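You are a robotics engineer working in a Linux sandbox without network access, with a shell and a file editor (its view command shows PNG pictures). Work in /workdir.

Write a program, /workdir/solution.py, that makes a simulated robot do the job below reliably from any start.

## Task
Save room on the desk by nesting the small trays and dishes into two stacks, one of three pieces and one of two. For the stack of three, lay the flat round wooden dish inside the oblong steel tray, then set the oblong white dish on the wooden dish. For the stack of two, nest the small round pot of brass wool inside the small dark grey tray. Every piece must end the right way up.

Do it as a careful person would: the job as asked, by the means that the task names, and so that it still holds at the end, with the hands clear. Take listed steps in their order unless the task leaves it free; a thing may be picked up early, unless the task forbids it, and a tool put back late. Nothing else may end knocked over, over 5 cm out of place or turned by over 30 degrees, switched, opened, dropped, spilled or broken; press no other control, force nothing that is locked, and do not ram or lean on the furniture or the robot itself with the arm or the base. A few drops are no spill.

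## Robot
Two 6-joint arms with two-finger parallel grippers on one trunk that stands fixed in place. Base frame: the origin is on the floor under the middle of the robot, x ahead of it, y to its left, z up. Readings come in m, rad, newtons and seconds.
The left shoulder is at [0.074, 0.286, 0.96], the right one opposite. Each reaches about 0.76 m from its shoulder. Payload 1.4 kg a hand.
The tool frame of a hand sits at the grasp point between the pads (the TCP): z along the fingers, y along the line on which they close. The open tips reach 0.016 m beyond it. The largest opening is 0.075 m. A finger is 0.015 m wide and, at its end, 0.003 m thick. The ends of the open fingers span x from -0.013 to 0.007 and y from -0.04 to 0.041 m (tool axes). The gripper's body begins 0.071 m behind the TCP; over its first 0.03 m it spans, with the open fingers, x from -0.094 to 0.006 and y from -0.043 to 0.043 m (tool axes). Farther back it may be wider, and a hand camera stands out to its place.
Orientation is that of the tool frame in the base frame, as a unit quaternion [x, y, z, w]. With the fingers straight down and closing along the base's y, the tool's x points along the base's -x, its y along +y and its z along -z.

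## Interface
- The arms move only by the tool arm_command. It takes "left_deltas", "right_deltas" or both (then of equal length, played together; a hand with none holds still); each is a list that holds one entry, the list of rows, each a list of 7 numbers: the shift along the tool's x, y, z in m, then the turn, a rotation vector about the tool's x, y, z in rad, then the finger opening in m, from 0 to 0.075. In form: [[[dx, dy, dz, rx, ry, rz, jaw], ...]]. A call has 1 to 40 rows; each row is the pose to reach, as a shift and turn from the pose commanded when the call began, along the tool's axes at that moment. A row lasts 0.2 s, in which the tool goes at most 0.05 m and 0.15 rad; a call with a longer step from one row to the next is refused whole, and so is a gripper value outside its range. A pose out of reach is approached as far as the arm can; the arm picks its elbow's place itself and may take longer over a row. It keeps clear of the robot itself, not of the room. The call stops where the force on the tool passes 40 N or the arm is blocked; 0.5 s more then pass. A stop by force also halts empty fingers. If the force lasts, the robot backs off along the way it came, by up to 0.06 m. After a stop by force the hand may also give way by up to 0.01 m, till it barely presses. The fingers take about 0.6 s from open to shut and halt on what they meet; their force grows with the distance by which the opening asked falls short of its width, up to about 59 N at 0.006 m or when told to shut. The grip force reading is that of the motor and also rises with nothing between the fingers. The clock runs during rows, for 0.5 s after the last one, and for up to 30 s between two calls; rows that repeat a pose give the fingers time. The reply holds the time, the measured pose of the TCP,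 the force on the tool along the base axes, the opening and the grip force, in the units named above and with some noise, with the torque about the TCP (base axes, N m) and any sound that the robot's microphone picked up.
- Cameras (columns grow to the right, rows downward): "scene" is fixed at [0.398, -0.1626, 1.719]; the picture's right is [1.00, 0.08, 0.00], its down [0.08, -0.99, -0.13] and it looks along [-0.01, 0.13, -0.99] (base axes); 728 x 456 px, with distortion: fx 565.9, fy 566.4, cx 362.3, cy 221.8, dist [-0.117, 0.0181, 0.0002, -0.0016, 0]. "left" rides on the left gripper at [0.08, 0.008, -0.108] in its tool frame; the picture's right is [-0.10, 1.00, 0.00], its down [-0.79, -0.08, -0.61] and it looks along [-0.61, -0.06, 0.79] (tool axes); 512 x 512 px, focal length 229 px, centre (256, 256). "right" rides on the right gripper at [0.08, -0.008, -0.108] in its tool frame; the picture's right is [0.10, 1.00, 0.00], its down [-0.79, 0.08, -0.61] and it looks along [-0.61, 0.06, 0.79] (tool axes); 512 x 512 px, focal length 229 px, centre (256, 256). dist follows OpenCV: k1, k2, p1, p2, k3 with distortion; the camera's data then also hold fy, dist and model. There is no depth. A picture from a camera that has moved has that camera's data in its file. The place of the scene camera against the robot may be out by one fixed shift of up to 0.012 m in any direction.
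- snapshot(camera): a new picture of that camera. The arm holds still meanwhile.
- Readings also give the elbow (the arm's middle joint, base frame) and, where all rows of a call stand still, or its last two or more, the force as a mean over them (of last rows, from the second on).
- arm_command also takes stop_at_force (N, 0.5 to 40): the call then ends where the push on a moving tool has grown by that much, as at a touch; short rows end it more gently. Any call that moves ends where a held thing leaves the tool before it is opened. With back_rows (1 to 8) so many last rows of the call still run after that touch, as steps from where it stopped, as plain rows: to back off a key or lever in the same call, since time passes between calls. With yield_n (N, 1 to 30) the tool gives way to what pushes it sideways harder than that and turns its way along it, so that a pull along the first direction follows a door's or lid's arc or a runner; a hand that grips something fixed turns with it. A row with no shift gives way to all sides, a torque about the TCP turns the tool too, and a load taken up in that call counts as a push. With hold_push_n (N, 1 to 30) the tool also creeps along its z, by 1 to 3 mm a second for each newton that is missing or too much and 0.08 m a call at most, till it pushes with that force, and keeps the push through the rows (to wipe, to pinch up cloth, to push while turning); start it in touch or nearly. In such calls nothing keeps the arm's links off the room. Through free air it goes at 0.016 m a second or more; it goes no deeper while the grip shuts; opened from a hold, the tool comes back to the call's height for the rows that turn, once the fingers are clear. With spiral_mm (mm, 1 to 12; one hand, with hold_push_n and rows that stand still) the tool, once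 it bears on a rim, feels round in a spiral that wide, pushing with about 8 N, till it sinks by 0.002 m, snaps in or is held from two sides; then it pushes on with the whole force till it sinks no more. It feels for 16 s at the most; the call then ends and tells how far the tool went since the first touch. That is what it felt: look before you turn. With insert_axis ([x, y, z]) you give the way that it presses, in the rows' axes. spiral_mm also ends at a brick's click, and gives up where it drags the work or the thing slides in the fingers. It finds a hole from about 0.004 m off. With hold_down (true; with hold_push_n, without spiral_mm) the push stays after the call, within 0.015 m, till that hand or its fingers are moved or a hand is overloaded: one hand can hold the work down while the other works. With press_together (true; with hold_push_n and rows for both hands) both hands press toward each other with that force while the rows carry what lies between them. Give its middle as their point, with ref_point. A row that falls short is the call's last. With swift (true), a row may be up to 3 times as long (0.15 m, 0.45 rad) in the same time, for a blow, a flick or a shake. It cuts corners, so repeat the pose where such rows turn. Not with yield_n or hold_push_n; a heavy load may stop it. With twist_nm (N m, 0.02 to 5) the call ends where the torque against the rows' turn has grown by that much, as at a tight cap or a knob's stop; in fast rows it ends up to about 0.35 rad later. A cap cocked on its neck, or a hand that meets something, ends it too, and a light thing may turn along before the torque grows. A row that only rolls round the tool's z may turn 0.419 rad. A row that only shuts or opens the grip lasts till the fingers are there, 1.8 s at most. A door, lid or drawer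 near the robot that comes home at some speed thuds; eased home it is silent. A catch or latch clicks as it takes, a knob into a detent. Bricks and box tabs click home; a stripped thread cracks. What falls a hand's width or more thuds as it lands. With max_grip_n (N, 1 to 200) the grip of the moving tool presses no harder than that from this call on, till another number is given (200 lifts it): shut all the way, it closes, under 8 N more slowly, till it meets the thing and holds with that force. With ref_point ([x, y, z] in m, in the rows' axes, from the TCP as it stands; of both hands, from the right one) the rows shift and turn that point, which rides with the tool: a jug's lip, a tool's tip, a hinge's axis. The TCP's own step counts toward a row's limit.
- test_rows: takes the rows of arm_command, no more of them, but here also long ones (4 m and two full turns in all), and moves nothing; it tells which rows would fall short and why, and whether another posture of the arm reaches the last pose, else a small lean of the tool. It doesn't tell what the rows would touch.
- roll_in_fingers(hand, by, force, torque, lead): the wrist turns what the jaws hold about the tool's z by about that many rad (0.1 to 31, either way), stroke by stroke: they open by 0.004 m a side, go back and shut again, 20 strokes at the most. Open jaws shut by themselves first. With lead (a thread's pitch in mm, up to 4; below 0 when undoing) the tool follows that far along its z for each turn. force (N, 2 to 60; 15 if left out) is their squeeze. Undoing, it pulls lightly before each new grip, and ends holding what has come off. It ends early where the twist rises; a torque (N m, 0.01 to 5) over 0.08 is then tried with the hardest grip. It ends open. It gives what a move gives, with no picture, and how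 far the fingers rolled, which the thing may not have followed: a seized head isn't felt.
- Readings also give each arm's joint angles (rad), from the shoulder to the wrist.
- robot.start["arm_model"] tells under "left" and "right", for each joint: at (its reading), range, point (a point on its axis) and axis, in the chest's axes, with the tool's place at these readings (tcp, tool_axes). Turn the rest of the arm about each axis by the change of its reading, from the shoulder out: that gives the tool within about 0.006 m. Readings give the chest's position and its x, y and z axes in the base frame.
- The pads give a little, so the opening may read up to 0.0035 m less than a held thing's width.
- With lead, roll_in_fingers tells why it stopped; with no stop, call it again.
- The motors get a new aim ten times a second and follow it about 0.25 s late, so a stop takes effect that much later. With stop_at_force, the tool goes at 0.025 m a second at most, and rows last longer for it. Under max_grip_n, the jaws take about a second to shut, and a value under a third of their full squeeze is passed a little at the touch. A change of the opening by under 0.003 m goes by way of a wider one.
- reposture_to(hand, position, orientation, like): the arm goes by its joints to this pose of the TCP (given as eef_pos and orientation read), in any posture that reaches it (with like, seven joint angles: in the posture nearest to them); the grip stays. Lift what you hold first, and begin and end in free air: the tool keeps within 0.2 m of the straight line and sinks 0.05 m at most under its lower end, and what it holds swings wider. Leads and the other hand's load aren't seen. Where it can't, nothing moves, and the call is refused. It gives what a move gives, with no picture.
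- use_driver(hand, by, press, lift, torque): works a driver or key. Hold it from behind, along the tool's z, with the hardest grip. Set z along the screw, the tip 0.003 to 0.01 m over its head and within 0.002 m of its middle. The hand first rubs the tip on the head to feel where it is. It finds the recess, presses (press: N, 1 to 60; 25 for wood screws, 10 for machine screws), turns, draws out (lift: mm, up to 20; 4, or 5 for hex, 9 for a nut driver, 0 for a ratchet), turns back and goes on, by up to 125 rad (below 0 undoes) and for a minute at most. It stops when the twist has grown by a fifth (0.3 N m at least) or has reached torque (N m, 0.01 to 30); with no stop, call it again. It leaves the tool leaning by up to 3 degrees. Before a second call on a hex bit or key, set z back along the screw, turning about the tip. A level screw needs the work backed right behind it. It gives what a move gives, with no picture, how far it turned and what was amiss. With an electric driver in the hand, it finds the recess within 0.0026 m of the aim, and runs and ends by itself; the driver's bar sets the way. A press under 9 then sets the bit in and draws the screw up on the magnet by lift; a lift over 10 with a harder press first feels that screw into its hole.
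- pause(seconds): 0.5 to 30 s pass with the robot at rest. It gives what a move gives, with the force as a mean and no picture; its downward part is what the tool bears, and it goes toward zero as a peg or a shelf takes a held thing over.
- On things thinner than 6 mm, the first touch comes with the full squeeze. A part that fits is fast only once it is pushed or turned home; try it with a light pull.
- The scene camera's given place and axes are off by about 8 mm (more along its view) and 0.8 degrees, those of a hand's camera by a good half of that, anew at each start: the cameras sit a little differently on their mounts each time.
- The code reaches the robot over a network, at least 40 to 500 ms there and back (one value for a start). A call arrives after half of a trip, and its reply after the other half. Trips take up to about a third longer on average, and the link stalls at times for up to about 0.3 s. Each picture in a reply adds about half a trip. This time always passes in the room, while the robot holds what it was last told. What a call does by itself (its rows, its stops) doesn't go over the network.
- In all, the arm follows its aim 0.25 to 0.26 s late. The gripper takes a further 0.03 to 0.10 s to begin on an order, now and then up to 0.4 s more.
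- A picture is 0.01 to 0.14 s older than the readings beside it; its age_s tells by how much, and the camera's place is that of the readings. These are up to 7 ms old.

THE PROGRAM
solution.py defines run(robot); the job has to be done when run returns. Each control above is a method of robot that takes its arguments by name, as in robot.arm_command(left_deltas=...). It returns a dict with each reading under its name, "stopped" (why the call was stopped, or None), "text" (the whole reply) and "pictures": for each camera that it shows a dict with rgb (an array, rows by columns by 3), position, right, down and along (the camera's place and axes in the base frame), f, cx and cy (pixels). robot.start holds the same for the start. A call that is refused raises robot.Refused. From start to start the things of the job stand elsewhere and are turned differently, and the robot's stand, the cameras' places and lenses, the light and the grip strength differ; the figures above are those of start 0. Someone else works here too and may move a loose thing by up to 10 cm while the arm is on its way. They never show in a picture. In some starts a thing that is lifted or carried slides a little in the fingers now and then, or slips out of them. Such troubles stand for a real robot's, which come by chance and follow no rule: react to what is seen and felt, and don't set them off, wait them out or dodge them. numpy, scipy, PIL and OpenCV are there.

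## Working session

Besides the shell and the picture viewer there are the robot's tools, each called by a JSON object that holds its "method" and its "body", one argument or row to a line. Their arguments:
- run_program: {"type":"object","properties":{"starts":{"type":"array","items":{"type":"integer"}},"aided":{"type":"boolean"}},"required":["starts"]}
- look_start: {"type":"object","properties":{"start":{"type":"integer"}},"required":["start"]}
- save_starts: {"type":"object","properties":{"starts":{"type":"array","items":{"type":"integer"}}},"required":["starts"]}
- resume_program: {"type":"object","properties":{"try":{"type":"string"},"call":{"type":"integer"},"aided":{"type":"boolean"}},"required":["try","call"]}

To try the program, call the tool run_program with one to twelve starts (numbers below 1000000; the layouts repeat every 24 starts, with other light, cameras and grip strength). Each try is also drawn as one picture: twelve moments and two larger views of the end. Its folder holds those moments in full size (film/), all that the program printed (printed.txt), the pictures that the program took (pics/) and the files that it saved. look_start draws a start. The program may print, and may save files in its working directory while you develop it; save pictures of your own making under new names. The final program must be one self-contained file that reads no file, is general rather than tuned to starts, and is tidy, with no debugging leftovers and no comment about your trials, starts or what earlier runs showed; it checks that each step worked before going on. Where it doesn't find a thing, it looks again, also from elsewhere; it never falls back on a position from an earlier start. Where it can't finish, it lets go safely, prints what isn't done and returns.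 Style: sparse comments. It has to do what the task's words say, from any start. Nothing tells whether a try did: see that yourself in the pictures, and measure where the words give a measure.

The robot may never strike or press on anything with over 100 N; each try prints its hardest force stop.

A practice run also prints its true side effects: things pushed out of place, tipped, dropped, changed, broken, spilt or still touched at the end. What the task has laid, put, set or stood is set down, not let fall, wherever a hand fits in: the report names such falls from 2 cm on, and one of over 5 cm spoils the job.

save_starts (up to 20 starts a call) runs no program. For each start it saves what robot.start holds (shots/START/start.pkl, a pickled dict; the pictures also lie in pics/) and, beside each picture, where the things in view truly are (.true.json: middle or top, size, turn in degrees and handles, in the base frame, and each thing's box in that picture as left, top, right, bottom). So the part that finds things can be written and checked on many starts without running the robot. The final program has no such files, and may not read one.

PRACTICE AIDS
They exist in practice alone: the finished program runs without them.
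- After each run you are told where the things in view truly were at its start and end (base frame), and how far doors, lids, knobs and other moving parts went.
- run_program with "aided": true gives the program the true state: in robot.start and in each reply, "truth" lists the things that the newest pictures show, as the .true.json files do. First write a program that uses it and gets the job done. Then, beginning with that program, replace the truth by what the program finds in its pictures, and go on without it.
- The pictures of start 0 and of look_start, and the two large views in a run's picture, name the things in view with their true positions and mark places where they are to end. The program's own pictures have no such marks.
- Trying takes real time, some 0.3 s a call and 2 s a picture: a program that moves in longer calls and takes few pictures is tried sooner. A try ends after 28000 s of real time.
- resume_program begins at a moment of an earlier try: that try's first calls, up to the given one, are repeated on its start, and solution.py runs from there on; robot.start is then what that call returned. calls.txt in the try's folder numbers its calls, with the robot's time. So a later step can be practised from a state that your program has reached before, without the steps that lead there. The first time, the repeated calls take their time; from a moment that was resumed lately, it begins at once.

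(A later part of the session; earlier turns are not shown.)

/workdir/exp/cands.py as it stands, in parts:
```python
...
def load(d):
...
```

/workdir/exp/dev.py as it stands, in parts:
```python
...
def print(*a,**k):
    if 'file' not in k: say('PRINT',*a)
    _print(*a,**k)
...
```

View /workdir/viz/end_3018.png

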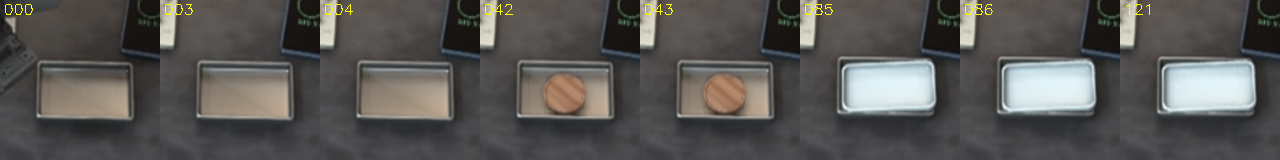

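{"method": "run_program", "body": {
  "starts": [4800,4801,4802,4803,4804,4805,4806,4807,4808,4809,4810,4811],
  "aided": false
}}

```text
start 4800: the program ran to its end; ended at 212 s after 103 calls; force stops 0; side effects: none; picture: runs/040_start4800/film.png
truly, at the start (base frame, m): small wooden dish middle [0.66, -0.237, 0.753], turned 16.0 degrees; steel rod tray middle [0.462, 0.105, 0.76], turned -138.0 degrees; weighing dish middle [0.334, -0.001, 0.757], turned -131.0 degrees; brass wool tip cleaner middle [0.468, -0.173, 0.76], turned -21.0 degrees; small grey tray middle [0.593, -0.11, 0.757], turned -142.0 degrees; rechargeable battery middle [0.141, 0.283, 0.757], turned -45.0 degrees; solder wire reel middle [0.315, 0.322, 0.764], turned -45.0 degrees; rechargeable battery middle [0.177, 0.318, 0.757], turned -45.0 degrees; small copper square middle [0.449, 0.279, 0.764], turned -37.0 degrees; heatproof tile middle [0.449, 0.279, 0.756], turned -45.0 degrees; mobile phone middle [0.633, 0.088, 0.754], turned -52.0 degrees; soldering iron lead middle [0.294, 0.443, 0.757]
truly, at the end (base frame, m): steel rod tray middle [0.462, 0.107, 0.76], turned -138.0 degrees; weighing dish middle [0.47, 0.108, 0.771], turned 43.0 degrees; brass wool tip cleaner middle [0.59, -0.11, 0.764], turned -34.0 degrees; small grey tray middle [0.593, -0.11, 0.757], turned -142.0 degrees; soldering iron lead middle [0.294, 0.443, 0.757]; solder wire reel middle [0.315, 0.322, 0.764], turned -45.0 degrees; soldering heat dial middle [0.359, 0.563, 0.79], turned to 0.0 degrees (shut 0.0, open 240.0); soldering station switch middle [0.4, 0.535, 0.786], turned to -11.0 degrees (shut -11.0, open 11.0); soldering iron middle [0.468, 0.487, 0.788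], turned -45.0 degrees; soldering iron rest middle [0.449, 0.47, 0.772], turned -45.0 degrees; rechargeable battery middle [0.177, 0.318, 0.757], turned -45.0 degrees; soldering station middle [0.421, 0.605, 0.797], turned -45.0 degrees; small copper square middle [0.449, 0.279, 0.764], turned -37.0 degrees; heatproof tile middle [0.449, 0.279, 0.756], turned -45.0 degrees; soldering station plug middle [0.511, 0.709, 0.842], turned -45.0 degrees; battery charger middle [0.612, 0.428, 0.763], turned -45.0 degrees
truly, parts that move: soldering heat dial turns from 0 (shut) to 240 (open) degrees: 0 at the start, 0 to 0 on the way, 0 at the end; soldering station switch turns from -11 (shut) to 11 (open) degrees: -11 at the start, -11 to -11 on the way, -11 at the end
Both stacks are done.

start 4801: the program ran to its end; ended at 197 s after 102 calls; force stops 0; side effects: none; picture: runs/040_start4801/film.png
truly, at the start (base frame, m): small wooden dish middle [0.503, -0.225, 0.753], turned 167.0 degrees; steel rod tray middle [0.486, 0.09, 0.76], turned -139.0 degrees; weighing dish middle [0.296, 0.142, 0.757], turned -5.0 degrees; brass wool tip cleaner middle [0.338, -0.057, 0.76], turned -119.0 degrees; small grey tray middle [0.589, -0.107, 0.757], turned -158.0 degrees; small copper square middle [0.449, 0.279, 0.764], turned -37.0 degrees; solder wire reel middle [0.315, 0.322, 0.764], turned -45.0 degrees; heatproof tile middle [0.449, 0.279, 0.756], turned -45.0 degrees; rechargeable battery middle [0.177, 0.318, 0.757], turned -45.0 degrees; mobile phone middle [0.633, 0.088, 0.754], turned -52.0 degrees; soldering iron lead middle [0.294, 0.443, 0.757]; soldering iron middle [0.468, 0.487, 0.788], turned -45.0 degrees; photos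 disc middle [0.704, -0.018, 0.756], turned -25.0 degrees; photos disc holder middle [0.704, -0.018, 0.754], turned -38.0 degrees; soldering iron rest middle [0.449, 0.47, 0.772], turned -45.0 degrees
truly, at the end (base frame, m): steel rod tray middle [0.486, 0.09, 0.76], turned -139.0 degrees; weighing dish middle [0.492, 0.092, 0.771], turned 41.0 degrees; brass wool tip cleaner middle [0.588, -0.108, 0.764], turned -170.0 degrees; small grey tray middle [0.589, -0.107, 0.757], turned -158.0 degrees; soldering iron lead middle [0.294, 0.443, 0.757]; solder wire reel middle [0.315, 0.322, 0.764], turned -45.0 degrees; soldering station switch middle [0.4, 0.535, 0.786], turned to -11.0 degrees (shut -11.0, open 11.0); soldering iron middle [0.468, 0.487, 0.788], turned -45.0 degrees; soldering iron rest middle [0.449, 0.47, 0.772], turned -45.0 degrees; soldering station middle [0.421, 0.605, 0.797], turned -45.0 degrees; rechargeable battery middle [0.177, 0.318, 0.757], turned -45.0 degrees; small copper square middle [0.449, 0.279, 0.764], turned -37.0 degrees; heatproof tile middle [0.449, 0.279, 0.756], turned -45.0 degrees; soldering station plug middle [0.511, 0.709, 0.842], turned -45.0 degrees; battery charger middle [0.612, 0.428, 0.763], turned -45.0 degrees; copper pyramid frame middle [0.054, 0.706, 0.809], turned -45.0 degrees
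truly, parts that move: soldering heat dial turns from 0 (shut) to 240 (open) degrees: 0 at the start, 0 to 0 on the way, 0 at the end; soldering station switch turns from -11 (shut) to 11 (open) degrees: -11 at the start, -11 to -11 on the way, -11 at the end; left contact spring slides from 0 (shut) to 4 (open) mm: -0 at the start, -0 to -0 on the way, -0 at the end; right contact spring slides from 0 (shut) to 4 (open) mm: -0 at the start, -0 to -0 on the way, -0 at the end
Both stacks are done.

start 4802: the program ran to its end; ended at 191 s after 99 calls; force stops 0; side effects: none; picture: runs/040_start4802/film.png
truly, at the start (base frame, m): small wooden dish middle [0.578, -0.295, 0.753], turned -143.0 degrees; steel rod tray middle [0.45, 0.078, 0.76], turned 41.0 degrees; weighing dish middle [0.308, -0.039, 0.757], turned -26.0 degrees; brass wool tip cleaner middle [0.481, -0.181, 0.76], turned -168.0 degrees; small grey tray middle [0.566, -0.088, 0.757], turned -147.0 degrees; rechargeable battery middle [0.141, 0.283, 0.757], turned -45.0 degrees; solder wire reel middle [0.315, 0.322, 0.764], turned -45.0 degrees; rechargeable battery middle [0.177, 0.318, 0.757], turned -45.0 degrees; small copper square middle [0.449, 0.279, 0.764], turned -37.0 degrees; heatproof tile middle [0.449, 0.279, 0.756], turned -45.0 degrees; mobile phone middle [0.633, 0.088, 0.754], turned -52.0 degrees; soldering iron lead middle [0.294, 0.443, 0.757]
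truly, at the end (base frame, m): steel rod tray middle [0.451, 0.077, 0.76], turned 42.0 degrees; weighing dish middle [0.454, 0.082, 0.772], turned 41.0 degrees; brass wool tip cleaner middle [0.565, -0.088, 0.764], turned 169.0 degrees; small grey tray middle [0.567, -0.088, 0.757], turned -147.0 degrees; soldering iron lead middle [0.294, 0.443, 0.757]; solder wire reel middle [0.315, 0.322, 0.764], turned -45.0 degrees; soldering iron middle [0.468, 0.487, 0.788], turned -45.0 degrees; soldering heat dial middle [0.359, 0.563, 0.79], turned to 0.0 degrees (shut 0.0, open 240.0); soldering station switch middle [0.4, 0.535, 0.786], turned to -11.0 degrees (shut -11.0, open 11.0); soldering iron rest middle [0.449, 0.47, 0.772], turned -45.0 degrees; rechargeable battery middle [0.177, 0.318, 0.757], turned -45.0 degrees; soldering station middle [0.421, 0.605, 0.797], turned -45.0 degrees; small copper square middle [0.449, 0.279, 0.764], turned -37.0 degrees; heatproof tile middle [0.449, 0.279, 0.756], turned -45.0 degrees; rechargeable battery middle [0.141, 0.283, 0.757], turned -45.0 degrees; soldering station plug middle [0.511, 0.709, 0.842], turned -45.0 degrees
truly, parts that move: soldering heat dial turns from 0 (shut) to 240 (open) degrees: 0 at the start, 0 to 0 on the way, 0 at the end; soldering station switch turns from -11 (shut) to 11 (open) degrees: -11 at the start, -11 to -11 on the way, -11 at the end
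Both stacks are done.

start 4803: the program ran to its end; ended at 234 s after 127 calls; force stops 0; side effects: none; picture: runs/040_start4803/film.png
truly, at the start (base frame, m): small wooden dish middle [0.527, -0.228, 0.753], turned -22.0 degrees; steel rod tray middle [0.417, 0.092, 0.76], turned -45.0 degrees; weighing dish middle [0.312, 0.063, 0.757], turned 137.0 degrees; brass wool tip cleaner middle [0.4, -0.144, 0.76], turned -75.0 degrees; small grey tray middle [0.595, -0.132, 0.757], turned -47.0 degrees; small copper square middle [0.414, 0.315, 0.764], turned -37.0 degrees; heatproof tile middle [0.414, 0.315, 0.756], turned -45.0 degrees; solder wire reel middle [0.279, 0.357, 0.764], turned -45.0 degrees; mobile phone middle [0.598, 0.124, 0.754], turned -52.0 degrees; photos disc middle [0.668, 0.018, 0.756], turned -25.0 degrees; photos disc holder middle [0.668, 0.018, 0.754], turned -38.0 degrees; soldering iron lead middle [0.258, 0.478, 0.757]; soldering iron middle [0.433, 0.522, 0.788], turned -45.0 degrees
truly, at the end (base frame, m): steel rod tray middle [0.413, 0.088, 0.76], turned -45.0 degrees; weighing dish middle [0.419, 0.088, 0.771], turned 136.0 degrees; brass wool tip cleaner middle [0.594, -0.133, 0.764], turned -100.0 degrees; small grey tray middle [0.595, -0.132, 0.757], turned -47.0 degrees; solder wire reel middle [0.279, 0.357, 0.764], turned -45.0 degrees; soldering iron lead middle [0.258, 0.478, 0.757]; soldering iron middle [0.433, 0.522, 0.788], turned -45.0 degrees; soldering heat dial middle [0.324, 0.598, 0.79], turned to 0.0 degrees (shut 0.0, open 240.0); soldering iron rest middle [0.414, 0.506, 0.772], turned -45.0 degrees; small copper square middle [0.414, 0.315, 0.764], turned -37.0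 degrees; heatproof tile middle [0.414, 0.315, 0.756], turned -45.0 degrees; soldering station middle [0.385, 0.64, 0.797], turned -45.0 degrees; battery charger middle [0.576, 0.463, 0.763], turned -45.0 degrees; soldering station plug middle [0.476, 0.745, 0.842], turned -45.0 degrees; battery charger plug middle [0.617, 0.603, 0.842], turned -45.0 degrees; battery charger cord middle [0.618, 0.558, 0.768]
truly, parts that move: soldering station switch turns from -11 (shut) to 11 (open) degrees: -11 at the start, -11 to -11 on the way, -11 at the end; soldering heat dial turns from 0 (shut) to 240 (open) degrees: 0 at the start, 0 to 0 on the way, 0 at the end; top pedestal drawer slides from 0 (shut) to 370 (open) mm: 0 at the start, 0 to 0 on the way, 0 at the end
Setback: the fingers do not get round the wooden dish.
Both stacks are done.

start 4804: the program ran to its end; ended at 182 s after 107 calls; force stops 0; side effects: none; picture: runs/040_start4804/film.png
truly, at the start (base frame, m): small wooden dish middle [0.67, -0.202, 0.753], turned -106.0 degrees; steel rod tray middle [0.532, 0.054, 0.76], turned 145.0 degrees; weighing dish middle [0.332, 0.075, 0.757], turned -144.0 degrees; brass wool tip cleaner middle [0.462, -0.093, 0.76], turned 35.0 degrees; small grey tray middle [0.606, -0.111, 0.757], turned 166.0 degrees; rechargeable battery middle [0.177, 0.247, 0.757], turned -45.0 degrees; rechargeable battery middle [0.212, 0.283, 0.757], turned -45.0 degrees; rechargeable battery middle [0.248, 0.318, 0.757], turned -45.0 degrees; solder wire reel middle [0.385, 0.322, 0.764], turned -45.0 degrees; small copper square middle [0.52, 0.279, 0.764], turned -37.0 degrees; heatproof tile middle [0.52, 0.279, 0.756], turned -45.0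 degrees; soldering iron lead middle [0.364, 0.443, 0.757]
truly, at the end (base frame, m): small wooden dish middle [0.526, 0.043, 0.757], turned -78.0 degrees; steel rod tray middle [0.53, 0.048, 0.76], turned 145.0 degrees; weighing dish middle [0.536, 0.048, 0.771], turned 145.0 degrees; brass wool tip cleaner middle [0.605, -0.112, 0.764], turned 40.0 degrees; small grey tray middle [0.606, -0.111, 0.757], turned 166.0 degrees; soldering iron lead middle [0.364, 0.443, 0.757]; rechargeable battery middle [0.248, 0.318, 0.757], turned -45.0 degrees; solder wire reel middle [0.385, 0.322, 0.764], turned -45.0 degrees; soldering heat dial middle [0.43, 0.563, 0.79], turned to 0.0 degrees (shut 0.0, open 240.0); rechargeable battery middle [0.212, 0.283, 0.757], turned -45.0 degrees; soldering station switch middle [0.471, 0.535, 0.786], turned to -11.0 degrees (shut -11.0, open 11.0); soldering iron middle [0.539, 0.487, 0.788], turned -45.0 degrees; rechargeable battery middle [0.177, 0.247, 0.757], turned -45.0 degrees; soldering iron rest middle [0.52, 0.47, 0.772], turned -45.0 degrees; soldering station middle [0.491, 0.605, 0.797], turned -45.0 degrees; small copper square middle [0.52, 0.279, 0.764], turned -37.0 degrees
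truly, parts that move: soldering heat dial turns from 0 (shut) to 240 (open) degrees: 0 at the start, 0 to 0 on the way, 0 at the end; soldering station switch turns from -11 (shut) to 11 (open) degrees: -11 at the start, -11 to -11 on the way, -11 at the end
Both stacks are done.

start 4805: the program ran to its end; ended at 189 s after 107 calls; force stops 0; side effects: none; picture: runs/040_start4805/film.png
truly, at the start (base frame, m): small wooden dish middle [0.578, -0.24, 0.753], turned -175.0 degrees; steel rod tray middle [0.453, 0.127, 0.76], turned -45.0 degrees; weighing dish middle [0.285, 0.083, 0.757], turned 91.0 degrees; brass wool tip cleaner middle [0.496, -0.116, 0.76], turned -57.0 degrees; small grey tray middle [0.552, -0.009, 0.757], turned -18.0 degrees; small copper square middle [0.449, 0.35, 0.764], turned -37.0 degrees; solder wire reel middle [0.315, 0.392, 0.764], turned -45.0 degrees; heatproof tile middle [0.449, 0.35, 0.756], turned -45.0 degrees; rechargeable battery middle [0.177, 0.389, 0.757], turned -45.0 degrees; mobile phone middle [0.633, 0.159, 0.754], turned -52.0 degrees; soldering iron lead middle [0.294, 0.513, 0.757]
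truly, at the end (base frame, m): steel rod tray middle [0.456, 0.131, 0.76], turned -44.0 degrees; weighing dish middle [0.456, 0.125, 0.771], turned 135.0 degrees; brass wool tip cleaner middle [0.551, -0.009, 0.764], turned -46.0 degrees; small grey tray middle [0.552, -0.009, 0.757], turned -18.0 degrees; solder wire reel middle [0.315, 0.392, 0.764], turned -45.0 degrees; soldering iron lead middle [0.294, 0.513, 0.757]; rechargeable battery middle [0.177, 0.389, 0.757], turned -45.0 degrees; soldering iron middle [0.468, 0.557, 0.788], turned -45.0 degrees; small copper square middle [0.449, 0.35, 0.764], turned -37.0 degrees; heatproof tile middle [0.449, 0.35, 0.756], turned -45.0 degrees; rechargeable battery middle [0.141, 0.353, 0.757], turned -45.0 degrees; soldering station switch middle [0.4, 0.605, 0.786], turned to -11.0 degrees (shut -11.0, open 11.0); soldering iron rest middle [0.449, 0.541, 0.772], turned -45.0 degrees; soldering heat dial middle [0.359, 0.634, 0.79], turned to 0.0 degrees (shut 0.0, open 240.0); soldering station middle [0.421, 0.675, 0.797], turned -45.0 degrees; battery charger middle [0.612, 0.499, 0.763], turned -45.0 degrees
truly, parts that move: soldering station switch turns from -11 (shut) to 11 (open) degrees: -11 at the start, -11 to -11 on the way, -11 at the end; soldering heat dial turns from 0 (shut) to 240 (open) degrees: 0 at the start, 0 to 0 on the way, 0 at the end; top pedestal drawer slides from 0 (shut) to 370 (open) mm: 0 at the start, 0 to 0 on the way, 0 at the end
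Both stacks are done.

start 4806: the program ran to its end; ended at 178 s after 94 calls; force stops 0; side effects: none; picture: runs/040_start4806/film.png
truly, at the start (base frame, m): small wooden dish middle [0.604, -0.16, 0.753], turned -88.0 degrees; steel rod tray middle [0.559, 0.092, 0.76], turned -45.0 degrees; weighing dish middle [0.407, 0.197, 0.757], turned -145.0 degrees; brass wool tip cleaner middle [0.501, -0.013, 0.76], turned 134.0 degrees; small grey tray middle [0.686, -0.049, 0.757], turned -45.0 degrees; rechargeable battery middle [0.212, 0.283, 0.757], turned -45.0 degrees; rechargeable battery middle [0.248, 0.318, 0.757], turned -45.0 degrees; rechargeable battery middle [0.283, 0.353, 0.757], turned -45.0 degrees; solder wire reel middle [0.421, 0.357, 0.764], turned -45.0 degrees; small copper square middle [0.555, 0.315, 0.764], turned -37.0 degrees; heatproof tile middle [0.555, 0.315, 0.756], turned -45.0 degrees; soldering iron lead middle [0.4, 0.478, 0.757]
truly, at the end (base frame, m): small wooden dish middle [0.553, 0.088, 0.757], turned -64.0 degrees; steel rod tray middle [0.555, 0.088, 0.76], turned -45.0 degrees; weighing dish middle [0.56, 0.089, 0.771], turned 135.0 degrees; brass wool tip cleaner middle [0.685, -0.051, 0.764], turned 123.0 degrees; small grey tray middle [0.686, -0.049, 0.757], turned -45.0 degrees; rechargeable battery middle [0.283, 0.353, 0.757], turned -45.0 degrees; soldering iron lead middle [0.4, 0.478, 0.757]; solder wire reel middle [0.421, 0.357, 0.764], turned -45.0 degrees; rechargeable battery middle [0.248, 0.318, 0.757], turned -45.0 degrees; rechargeable battery middle [0.212, 0.283, 0.757], turned -45.0 degrees; soldering heat dial middle [0.466, 0.598, 0.79], turned to 0.0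 degrees (shut 0.0, open 240.0); soldering station switch middle [0.506, 0.57, 0.786], turned to -11.0 degrees (shut -11.0, open 11.0); soldering iron middle [0.574, 0.522, 0.788], turned -45.0 degrees; soldering iron rest middle [0.555, 0.506, 0.772], turned -45.0 degrees; small copper square middle [0.555, 0.315, 0.764], turned -37.0 degrees; heatproof tile middle [0.555, 0.315, 0.756], turned -45.0 degrees
truly, parts that move: soldering heat dial turns from 0 (shut) to 240 (open) degrees: 0 at the start, 0 to 0 on the way, 0 at the end; soldering station switch turns from -11 (shut) to 11 (open) degrees: -11 at the start, -11 to -11 on the way, -11 at the end
Both stacks are done.

start 4807: the program ran to its end; ended at 193 s after 109 calls; force stops 0; side effects: none; picture: runs/040_start4807/film.png
truly, at the start (base frame, m): small wooden dish middle [0.601, -0.232, 0.753], turned 72.0 degrees; steel rod tray middle [0.48, 0.067, 0.76], turned 153.0 degrees; weighing dish middle [0.327, 0.116, 0.757], turned -153.0 degrees; brass wool tip cleaner middle [0.502, -0.177, 0.76], turned 21.0 degrees; small grey tray middle [0.607, -0.061, 0.757], turned -74.0 degrees; rechargeable battery middle [0.177, 0.247, 0.757], turned -45.0 degrees; rechargeable battery middle [0.212, 0.283, 0.757], turned -45.0 degrees; rechargeable battery middle [0.248, 0.318, 0.757], turned -45.0 degrees; solder wire reel middle [0.385, 0.322, 0.764], turned -45.0 degrees; small copper square middle [0.52, 0.279, 0.764], turned -37.0 degrees; heatproof tile middle [0.52, 0.279, 0.756], turned -45.0 degrees; soldering iron lead middle [0.364, 0.443, 0.757]; soldering iron middle [0.539, 0.487, 0.788], turned -45.0 degrees; mobile phone middle [0.704, 0.088, 0.754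], turned -52.0 degrees
truly, at the end (base frame, m): steel rod tray middle [0.48, 0.067, 0.76], turned 153.0 degrees; weighing dish middle [0.484, 0.065, 0.771], turned 153.0 degrees; brass wool tip cleaner middle [0.609, -0.06, 0.764], turned 44.0 degrees; small grey tray middle [0.607, -0.061, 0.757], turned -74.0 degrees; soldering iron lead middle [0.364, 0.443, 0.757]; solder wire reel middle [0.385, 0.322, 0.764], turned -45.0 degrees; rechargeable battery middle [0.248, 0.318, 0.757], turned -45.0 degrees; soldering heat dial middle [0.43, 0.563, 0.79], turned to 0.0 degrees (shut 0.0, open 240.0); soldering station switch middle [0.471, 0.535, 0.786], turned to -11.0 degrees (shut -11.0, open 11.0); rechargeable battery middle [0.212, 0.283, 0.757], turned -45.0 degrees; soldering iron middle [0.539, 0.487, 0.788], turned -45.0 degrees; rechargeable battery middle [0.177, 0.247, 0.757], turned -45.0 degrees; soldering iron rest middle [0.52, 0.47, 0.772], turned -45.0 degrees; soldering station middle [0.491, 0.605, 0.797], turned -45.0 degrees; small copper square middle [0.52, 0.279, 0.764], turned -37.0 degrees; heatproof tile middle [0.52, 0.279, 0.756], turned -45.0 degrees
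truly, parts that move: soldering heat dial turns from 0 (shut) to 240 (open) degrees: 0 at the start, 0 to 0 on the way, 0 at the end; soldering station switch turns from -11 (shut) to 11 (open) degrees: -11 at the start, -11 to -11 on the way, -11 at the end
Both stacks are done.

start 4808: the program ran to its end; ended at 228 s after 106 calls; force stops 0; side effects: none; picture: runs/040_start4808/film.png
truly, at the start (base frame, m): small wooden dish middle [0.598, -0.205, 0.753], turned -125.0 degrees; steel rod tray middle [0.396, 0.082, 0.76], turned 152.0 degrees; weighing dish middle [0.243, 0.048, 0.757], turned 119.0 degrees; brass wool tip cleaner middle [0.362, -0.076, 0.76], turned -157.0 degrees; small grey tray middle [0.531, -0.103, 0.757], turned 20.0 degrees; small copper square middle [0.414, 0.315, 0.764], turned -37.0 degrees; solder wire reel middle [0.279, 0.357, 0.764], turned -45.0 degrees; heatproof tile middle [0.414, 0.315, 0.756], turned -45.0 degrees; mobile phone middle [0.598, 0.124, 0.754], turned -52.0 degrees
truly, at the end (base frame, m): steel rod tray middle [0.396, 0.082, 0.76], turned 152.0 degrees; weighing dish middle [0.4, 0.08, 0.771], turned 152.0 degrees; brass wool tip cleaner middle [0.531, -0.105, 0.764], turned -127.0 degrees; small grey tray middle [0.531, -0.102, 0.757], turned 20.0 degrees; solder wire reel middle [0.279, 0.357, 0.764], turned -45.0 degrees; soldering iron middle [0.433, 0.522, 0.788], turned -45.0 degrees; soldering iron lead middle [0.258, 0.478, 0.757]; small copper square middle [0.414, 0.315, 0.764], turned -37.0 degrees; soldering iron rest middle [0.414, 0.506, 0.772], turned -45.0 degrees; heatproof tile middle [0.414, 0.315, 0.756], turned -45.0 degrees; rechargeable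 battery middle [0.141, 0.353, 0.757], turned -45.0 degrees; battery charger middle [0.576, 0.463, 0.763], turned -45.0 degrees; battery charger cord middle [0.618, 0.558, 0.768]; phone charging pad middle [0.679, 0.368, 0.754], turned -45.0 degrees
truly, parts that move: soldering station switch turns from -11 (shut) to 11 (open) degrees: -11 at the start, -11 to -11 on the way, -11 at the end; soldering heat dial turns from 0 (shut) to 240 (open) degrees: 0 at the start, 0 to 0 on the way, 0 at the end
Both stacks are done.

start 4809: the program ran to its end; ended at 205 s after 110 calls; force stops 0; side effects: none; picture: runs/040_start4809/film.png
truly, at the start (base frame, m): small wooden dish middle [0.581, -0.202, 0.753], turned 9.0 degrees; steel rod tray middle [0.488, 0.092, 0.76], turned -45.0 degrees; weighing dish middle [0.374, 0.03, 0.757], turned -129.0 degrees; brass wool tip cleaner middle [0.511, -0.11, 0.76], turned -93.0 degrees; small grey tray middle [0.621, -0.079, 0.757], turned -33.0 degrees; solder wire reel middle [0.35, 0.357, 0.764], turned -45.0 degrees; rechargeable battery middle [0.177, 0.318, 0.757], turned -45.0 degrees; small copper square middle [0.484, 0.315, 0.764], turned -37.0 degrees; rechargeable battery middle [0.212, 0.353, 0.757], turned -45.0 degrees; heatproof tile middle [0.484, 0.315, 0.756], turned -45.0 degrees; mobile phone middle [0.668, 0.124, 0.754], turned -52.0 degrees; soldering iron lead middle [0.329, 0.478, 0.757]
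truly, at the end (base frame, m): steel rod tray middle [0.484, 0.089, 0.76], turned -45.0 degrees; weighing dish middle [0.489, 0.089, 0.771], turned -45.0 degrees; brass wool tip cleaner middle [0.623, -0.078, 0.764], turned -94.0 degrees; small grey tray middle [0.621, -0.079, 0.757], turned -33.0 degrees; solder wire reel middle [0.35, 0.357, 0.764], turned -45.0 degrees; soldering iron lead middle [0.329, 0.478, 0.757]; rechargeable battery middle [0.212, 0.353, 0.757], turned -45.0 degrees; soldering iron middle [0.503, 0.522, 0.788], turned -45.0 degrees; rechargeable battery middle [0.177, 0.318, 0.757], turned -45.0 degrees; soldering heat dial middle [0.395, 0.598, 0.79], turned to 0.0 degrees (shut 0.0, open 240.0); soldering station switch middle [0.436, 0.57, 0.786], turned to -11.0 degrees (shut -11.0, open 11.0); small copper square middle [0.484, 0.315, 0.764], turned -37.0 degrees; soldering iron rest middle [0.484, 0.506, 0.772], turned -45.0 degrees; heatproof tile middle [0.484, 0.315, 0.756], turned -45.0 degrees; rechargeable battery middle [0.141, 0.283, 0.757], turned -45.0 degrees; soldering station middle [0.456, 0.64, 0.797], turned -45.0 degrees
truly, parts that move: soldering heat dial turns from 0 (shut) to 240 (open) degrees: 0 at the start, 0 to 0 on the way, 0 at the end; soldering station switch turns from -11 (shut) to 11 (open) degrees: -11 at the start, -11 to -11 on the way, -11 at the end
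Both stacks are done.

start 4810: the program ran to its end; ended at 245 s after 131 calls; force stops 0; side effects: none; picture: runs/040_start4810/film.png
truly, at the start (base frame, m): small wooden dish middle [0.581, -0.162, 0.753], turned 93.0 degrees; steel rod tray middle [0.434, 0.031, 0.76], turned -131.0 degrees; weighing dish middle [0.262, 0.122, 0.757], turned 63.0 degrees; brass wool tip cleaner middle [0.493, -0.073, 0.76], turned 95.0 degrees; small grey tray middle [0.588, -0.027, 0.757], turned 145.0 degrees; small copper square middle [0.449, 0.35, 0.764], turned -37.0 degrees; solder wire reel middle [0.315, 0.393, 0.764], turned -45.0 degrees; heatproof tile middle [0.449, 0.35, 0.756], turned -45.0 degrees; rechargeable battery middle [0.177, 0.389, 0.757], turned -45.0 degrees; mobile phone middle [0.633, 0.159, 0.754], turned -52.0 degrees; soldering iron lead middle [0.293, 0.514, 0.757]
truly, at the end (base frame, m): small wooden dish middle [0.437, 0.027, 0.758], turned 77.0 degrees; steel rod tray middle [0.438, 0.029, 0.76], turned -131.0 degrees; weighing dish middle [0.436, 0.033, 0.771], turned 49.0 degrees; brass wool tip cleaner middle [0.59, -0.025, 0.764], turned 80.0 degrees; small grey tray middle [0.591, -0.025, 0.757], turned 144.0 degrees; solder wire reel middle [0.315, 0.393, 0.764], turned -45.0 degrees; soldering iron lead middle [0.293, 0.514, 0.757]; rechargeable battery middle [0.177, 0.389, 0.757], turned -45.0 degrees; soldering iron middle [0.468, 0.558, 0.788], turned -45.0 degrees; small copper square middle [0.449, 0.35, 0.764], turned -37.0 degrees; heatproof tile middle [0.449, 0.35, 0.756], turned -45.0 degrees; soldering iron rest middle [0.449, 0.541, 0.772], turned -45.0 degrees; battery charger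 middle [0.611, 0.499, 0.763], turned -45.0 degrees; battery charger plug middle [0.652, 0.639, 0.842], turned -45.0 degrees
truly, parts that move: soldering station switch turns from -11 (shut) to 11 (open) degrees: -11 at the start, -11 to -11 on the way, -11 at the end; soldering heat dial turns from 0 (shut) to 240 (open) degrees: 0 at the start, 0 to 0 on the way, 0 at the end
Setback: the right arm was stopped (stopped in row 7 (right hand): the held thing left the tool; the commanded pose is now the measured one).
Setback: the right arm was stopped (stopped in row 8 (right hand): the held thing left the tool; the commanded pose is now the measured one).
Both stacks are done.

start 4811: the program ran to its end; ended at 177 s after 98 calls; force stops 0; side effects: none; picture: runs/040_start4811/film.png
truly, at the start (base frame, m): small wooden dish middle [0.598, -0.23, 0.753], turned -57.0 degrees; steel rod tray middle [0.445, 0.12, 0.76], turned -44.0 degrees; weighing dish middle [0.284, 0.109, 0.757], turned -38.0 degrees; brass wool tip cleaner middle [0.544, -0.151, 0.76], turned -45.0 degrees; small grey tray middle [0.572, -0.039, 0.757], turned 145.0 degrees; rechargeable battery middle [0.141, 0.283, 0.757], turned -45.0 degrees; rechargeable battery middle [0.177, 0.318, 0.757], turned -45.0 degrees; solder wire reel middle [0.35, 0.357, 0.764], turned -45.0 degrees; rechargeable battery middle [0.212, 0.353, 0.757], turned -45.0 degrees; small copper square middle [0.484, 0.315, 0.764], turned -37.0 degrees; heatproof tile middle [0.484, 0.315, 0.756], turned -45.0 degrees; soldering iron lead middle [0.329, 0.478, 0.757]; mobile phone middle [0.668, 0.124, 0.754], turned -52.0 degrees
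truly, at the end (base frame, m): steel rod tray middle [0.447, 0.119, 0.76], turned -44.0 degrees; weighing dish middle [0.453, 0.116, 0.771], turned -44.0 degrees; brass wool tip cleaner middle [0.574, -0.039, 0.764], turned -36.0 degrees; small grey tray middle [0.572, -0.039, 0.757], turned 145.0 degrees; solder wire reel middle [0.35, 0.357, 0.764], turned -45.0 degrees; soldering iron lead middle [0.329, 0.478, 0.757]; rechargeable battery middle [0.212, 0.353, 0.757], turned -45.0 degrees; soldering heat dial middle [0.395, 0.598, 0.79], turned to 0.0 degrees (shut 0.0, open 240.0); soldering iron middle [0.503, 0.522, 0.788], turned -45.0 degrees; rechargeable battery middle [0.177, 0.318, 0.757], turned -45.0 degrees; soldering station switch middle [0.436, 0.57, 0.786], turned to -11.0 degrees (shut -11.0, open 11.0); soldering iron rest middle [0.484, 0.506, 0.772], turned -45.0 degrees; small copper square middle [0.484, 0.315, 0.764], turned -37.0 degrees; rechargeable battery middle [0.141, 0.283, 0.757], turned -45.0 degrees; heatproof tile middle [0.484, 0.315, 0.756], turned -45.0 degrees; soldering station middle [0.456, 0.64, 0.797], turned -45.0 degrees
truly, parts that move: soldering heat dial turns from 0 (shut) to 240 (open) degrees: 0 at the start, 0 to 0 on the way, 0 at the end; soldering station switch turns from -11 (shut) to 11 (open) degrees: -11 at the start, -11 to -11 on the way, -11 at the end
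Both stacks are done.
```

```bash
cd /workdir && cmp solution.py /tmp/final_c.py && cmp solution.py runs/040_start4810/solution.py && echo "solution.py is the file that ran" && cat > exp/endsheet2.py <<'E'
import glob,json,re,cv2,numpy as np
ends={4800:(.462,.107,.593,-.11),4801:(.486,.09,.589,-.107),4802:(.451,.077,.567,-.088),4803:(.413,.088,.595,-.132),4804:(.53,.048,.606,-.111),4805:(.456,.131,.552,-.009),4806:(.555,.088,.686,-.049),4807:(.48,.067,.607,-.061),4808:(.396,.082,.531,-.102),4809:(.484,.089,.621,-.079),4810:(.438,.029,.591,-.025),4811:(.447,.119,.572,-.039)}
def crop(f,x,y,h=52):
    j=json.load(open(f[:-4]+'.json')); j=j.get('camera',j) if isinstance(j.get('camera',None),dict) else j
    p=np.array([x,y,.765])-j['position']
    u=j['cx']+j['f']*p@j['right']/(p@j['along']); v=j['cy']+j['f']*p@j['down']/(p@j['along'])
    return cv2.resize(cv2.getRectSubPix(cv2.imread(f),(2*h,2*h),(float(u),float(v))),(200,200),interpolation=cv2.INTER_CUBIC)
rows=[]
for s,(x,y,gx,gy) in ends.items():
    fs=sorted(glob.glob(f'runs/040_start{s}/pics/*_scene.png'))
    crops=[crop(f,x,y) for f in fs]
    def woodiness(c):
        m=c[80:120,80:120].astype(float).mean((0,1)); return m[2]-m[1]
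    r=np.hstack([max(crops,key=woodiness),crops[-1],crop(fs[-1],gx,gy)])
    cv2.putText(r,str(s),(3,14),0,.5,(0,255,255),1); rows.append(r)
cv2.imwrite('viz/endsheet_040.png',np.hstack([np.vstack(rows[:6]),np.vstack(rows[6:])]))
E
python exp/endsheet2.py && for s in 4803 4810; do echo == $s; cat runs/040_start$s/printed.txt; ls runs/040_start$s/pics/*_scene.png | sed 's/.*\///' | tr '\n' ' '; echo; done
```

```text
solution.py is the file that ran
== 4803
Setback: the fingers do not get round the wooden dish.
Both stacks are done.
000_scene.png 003_scene.png 004_scene.png 045_scene.png 046_scene.png 083_scene.png 084_scene.png 121_scene.png 154_scene.png 
== 4810
Setback: the right arm was stopped (stopped in row 7 (right hand): the held thing left the tool; the commanded pose is now the measured one).
Setback: the right arm was stopped (stopped in row 8 (right hand): the held thing left the tool; the commanded pose is now the measured one).
Both stacks are done.
000_scene.png 003_scene.png 004_scene.png 043_scene.png 044_scene.png 083_scene.png 104_scene.png 105_scene.png 128_scene.png 129_scene.png 158_scene.png 
```

View /workdir/viz/endsheet_040.png

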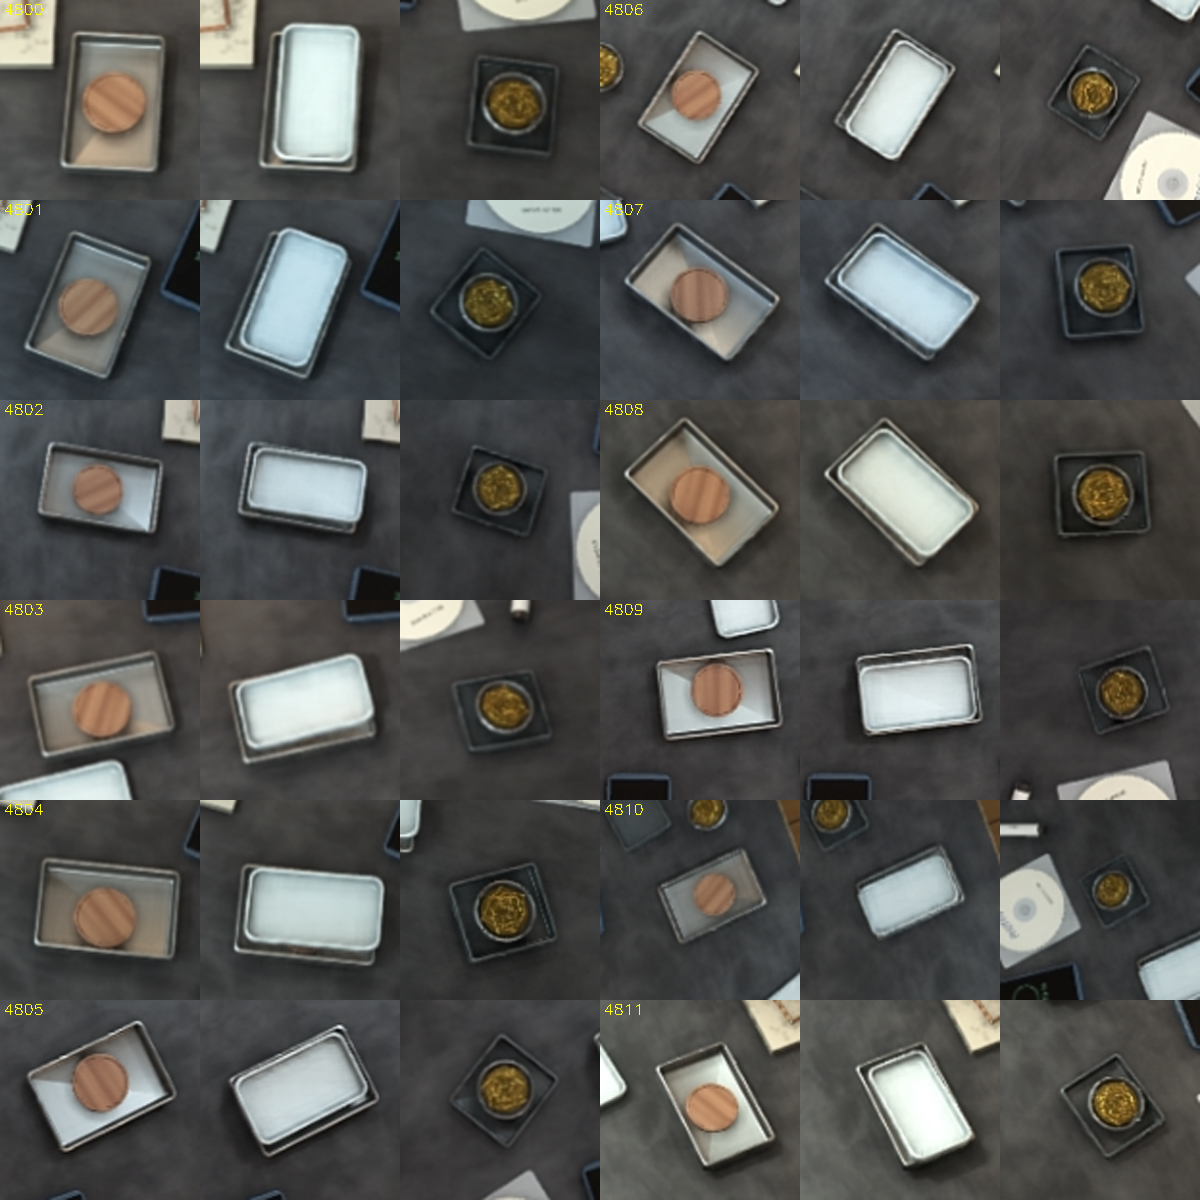

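View /workdir/runs/040_start4810/film.png

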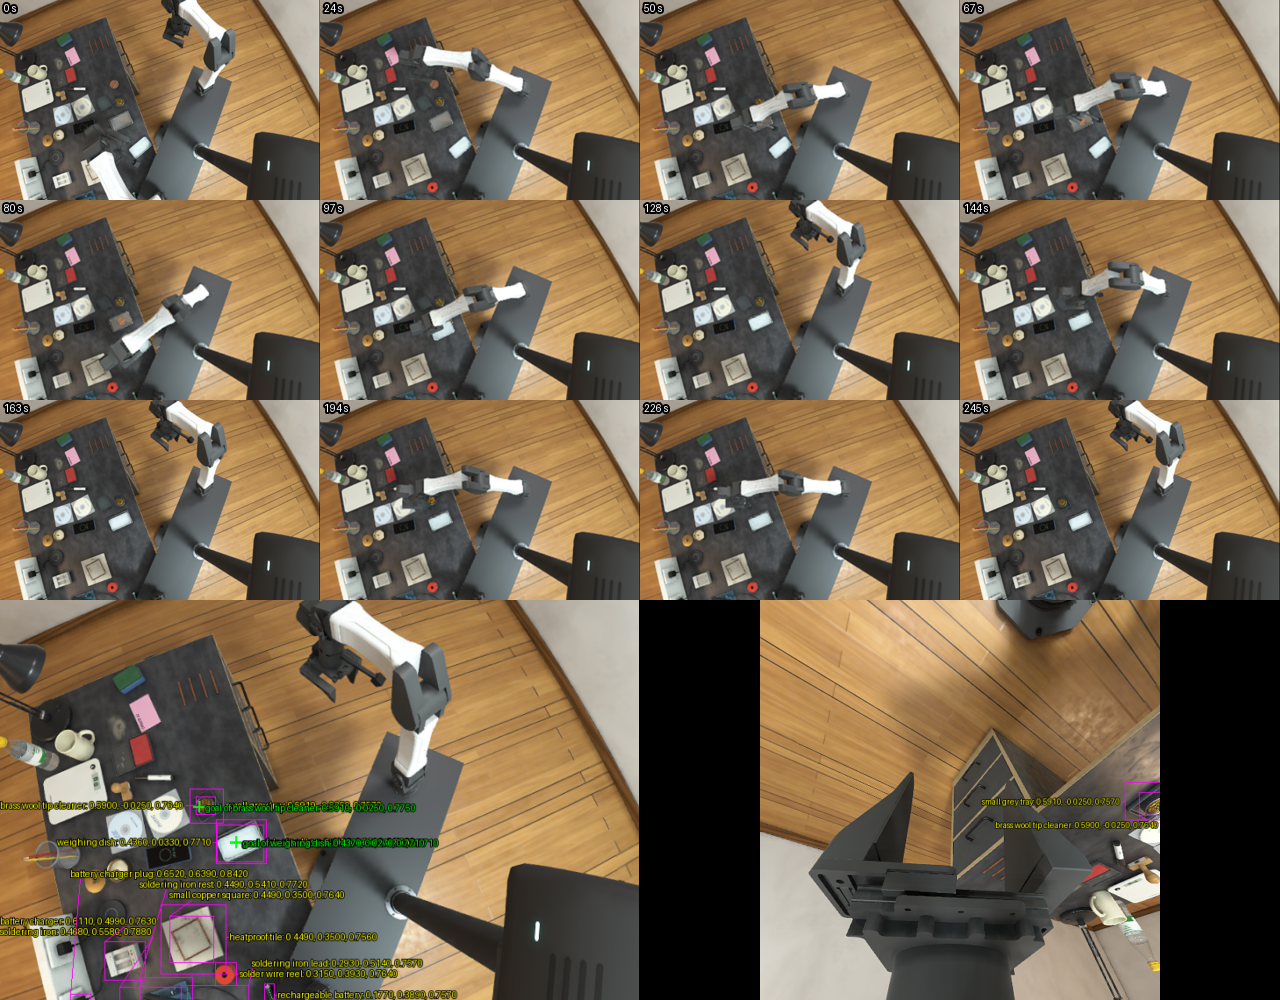

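```bash
cd /workdir && python - <<'E'
import glob,json,cv2,numpy as np
def crop(f,x,y,h):
    j=json.load(open(f[:-4]+'.json')); j=j.get('camera',j) if isinstance(j.get('camera',None),dict) else j
    p=np.array([x,y,.76])-j['position']
    u=j['cx']+j['f']*p@j['right']/(p@j['along']); v=j['cy']+j['f']*p@j['down']/(p@j['along'])
    c=cv2.resize(cv2.getRectSubPix(cv2.imread(f),(2*h,2*h),(float(u),float(v))),(256,256),interpolation=cv2.INTER_CUBIC)
    cv2.putText(c,f.split('/')[1][-4:]+' '+f.split('/')[-1][:3],(3,14),0,.5,(0,255,255),1); return c
a=[crop(f'runs/040_start4810/pics/{n}_scene.png',.54,-.04,60) for n in ('083','104','128','158')]
b=[crop(f'runs/040_start4803/pics/{n}_scene.png',.52,-.1,150) for n in ('004','045','083','154')]
fs=[f for f in sorted(glob.glob('runs/040_start4803/pics/*_right.png')) if 4<int(f.split('/')[-1][:3])<45]
print([f.split('/')[-1] for f in fs])
c=[]
for f in fs[-8:]:
    im=cv2.resize(cv2.imread(f),(256,256)); cv2.putText(im,f.split('/')[-1][:3],(3,14),0,.5,(0,255,255),1); c.append(im)
c+= [0*c[0]]*(8-len(c))
cv2.imwrite('viz/setbacks_040.png',np.vstack([np.hstack(a),np.hstack(b),np.hstack(c[:4]),np.hstack(c[4:])]))
E
```

```text
['007_right.png', '009_right.png', '012_right.png', '017_right.png', '020_right.png', '022_right.png', '026_right.png', '030_right.png', '033_right.png', '037_right.png']
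```

View /workdir/viz/setbacks_040.png

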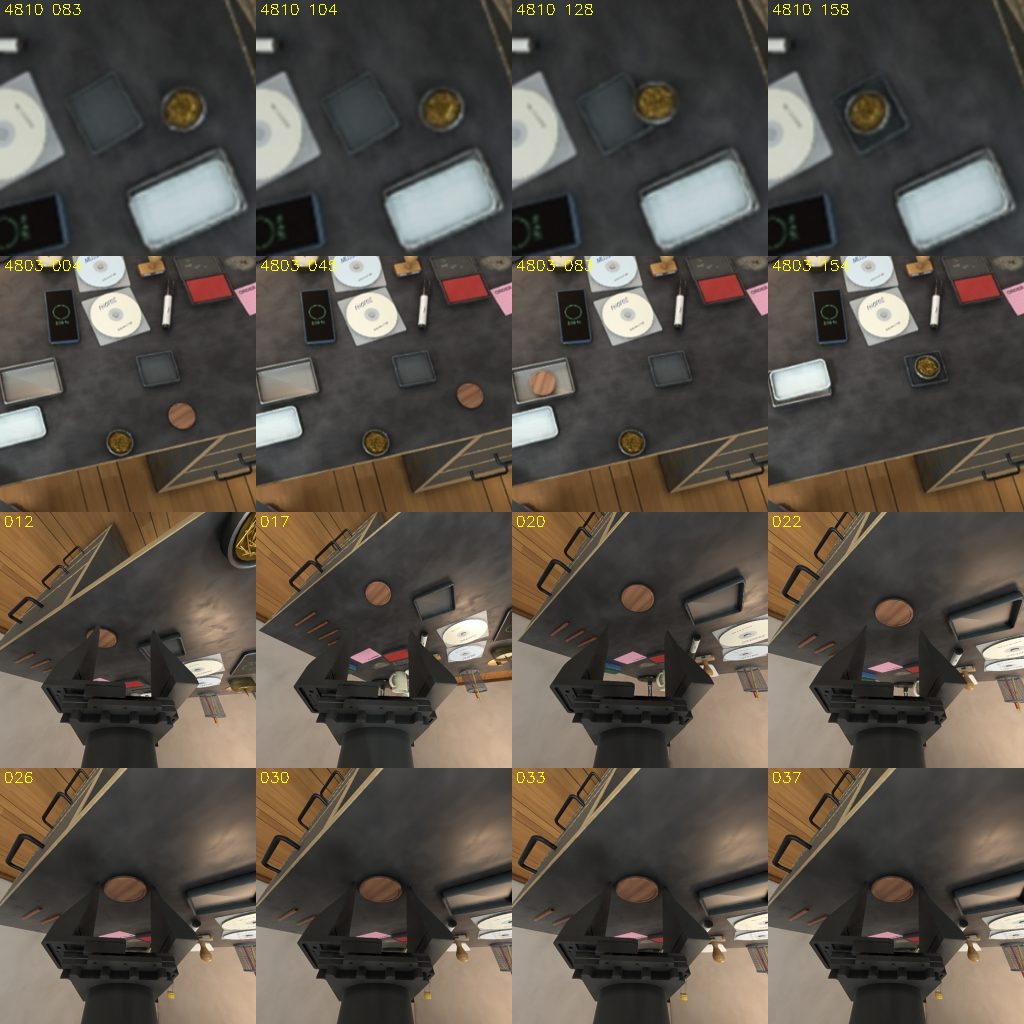

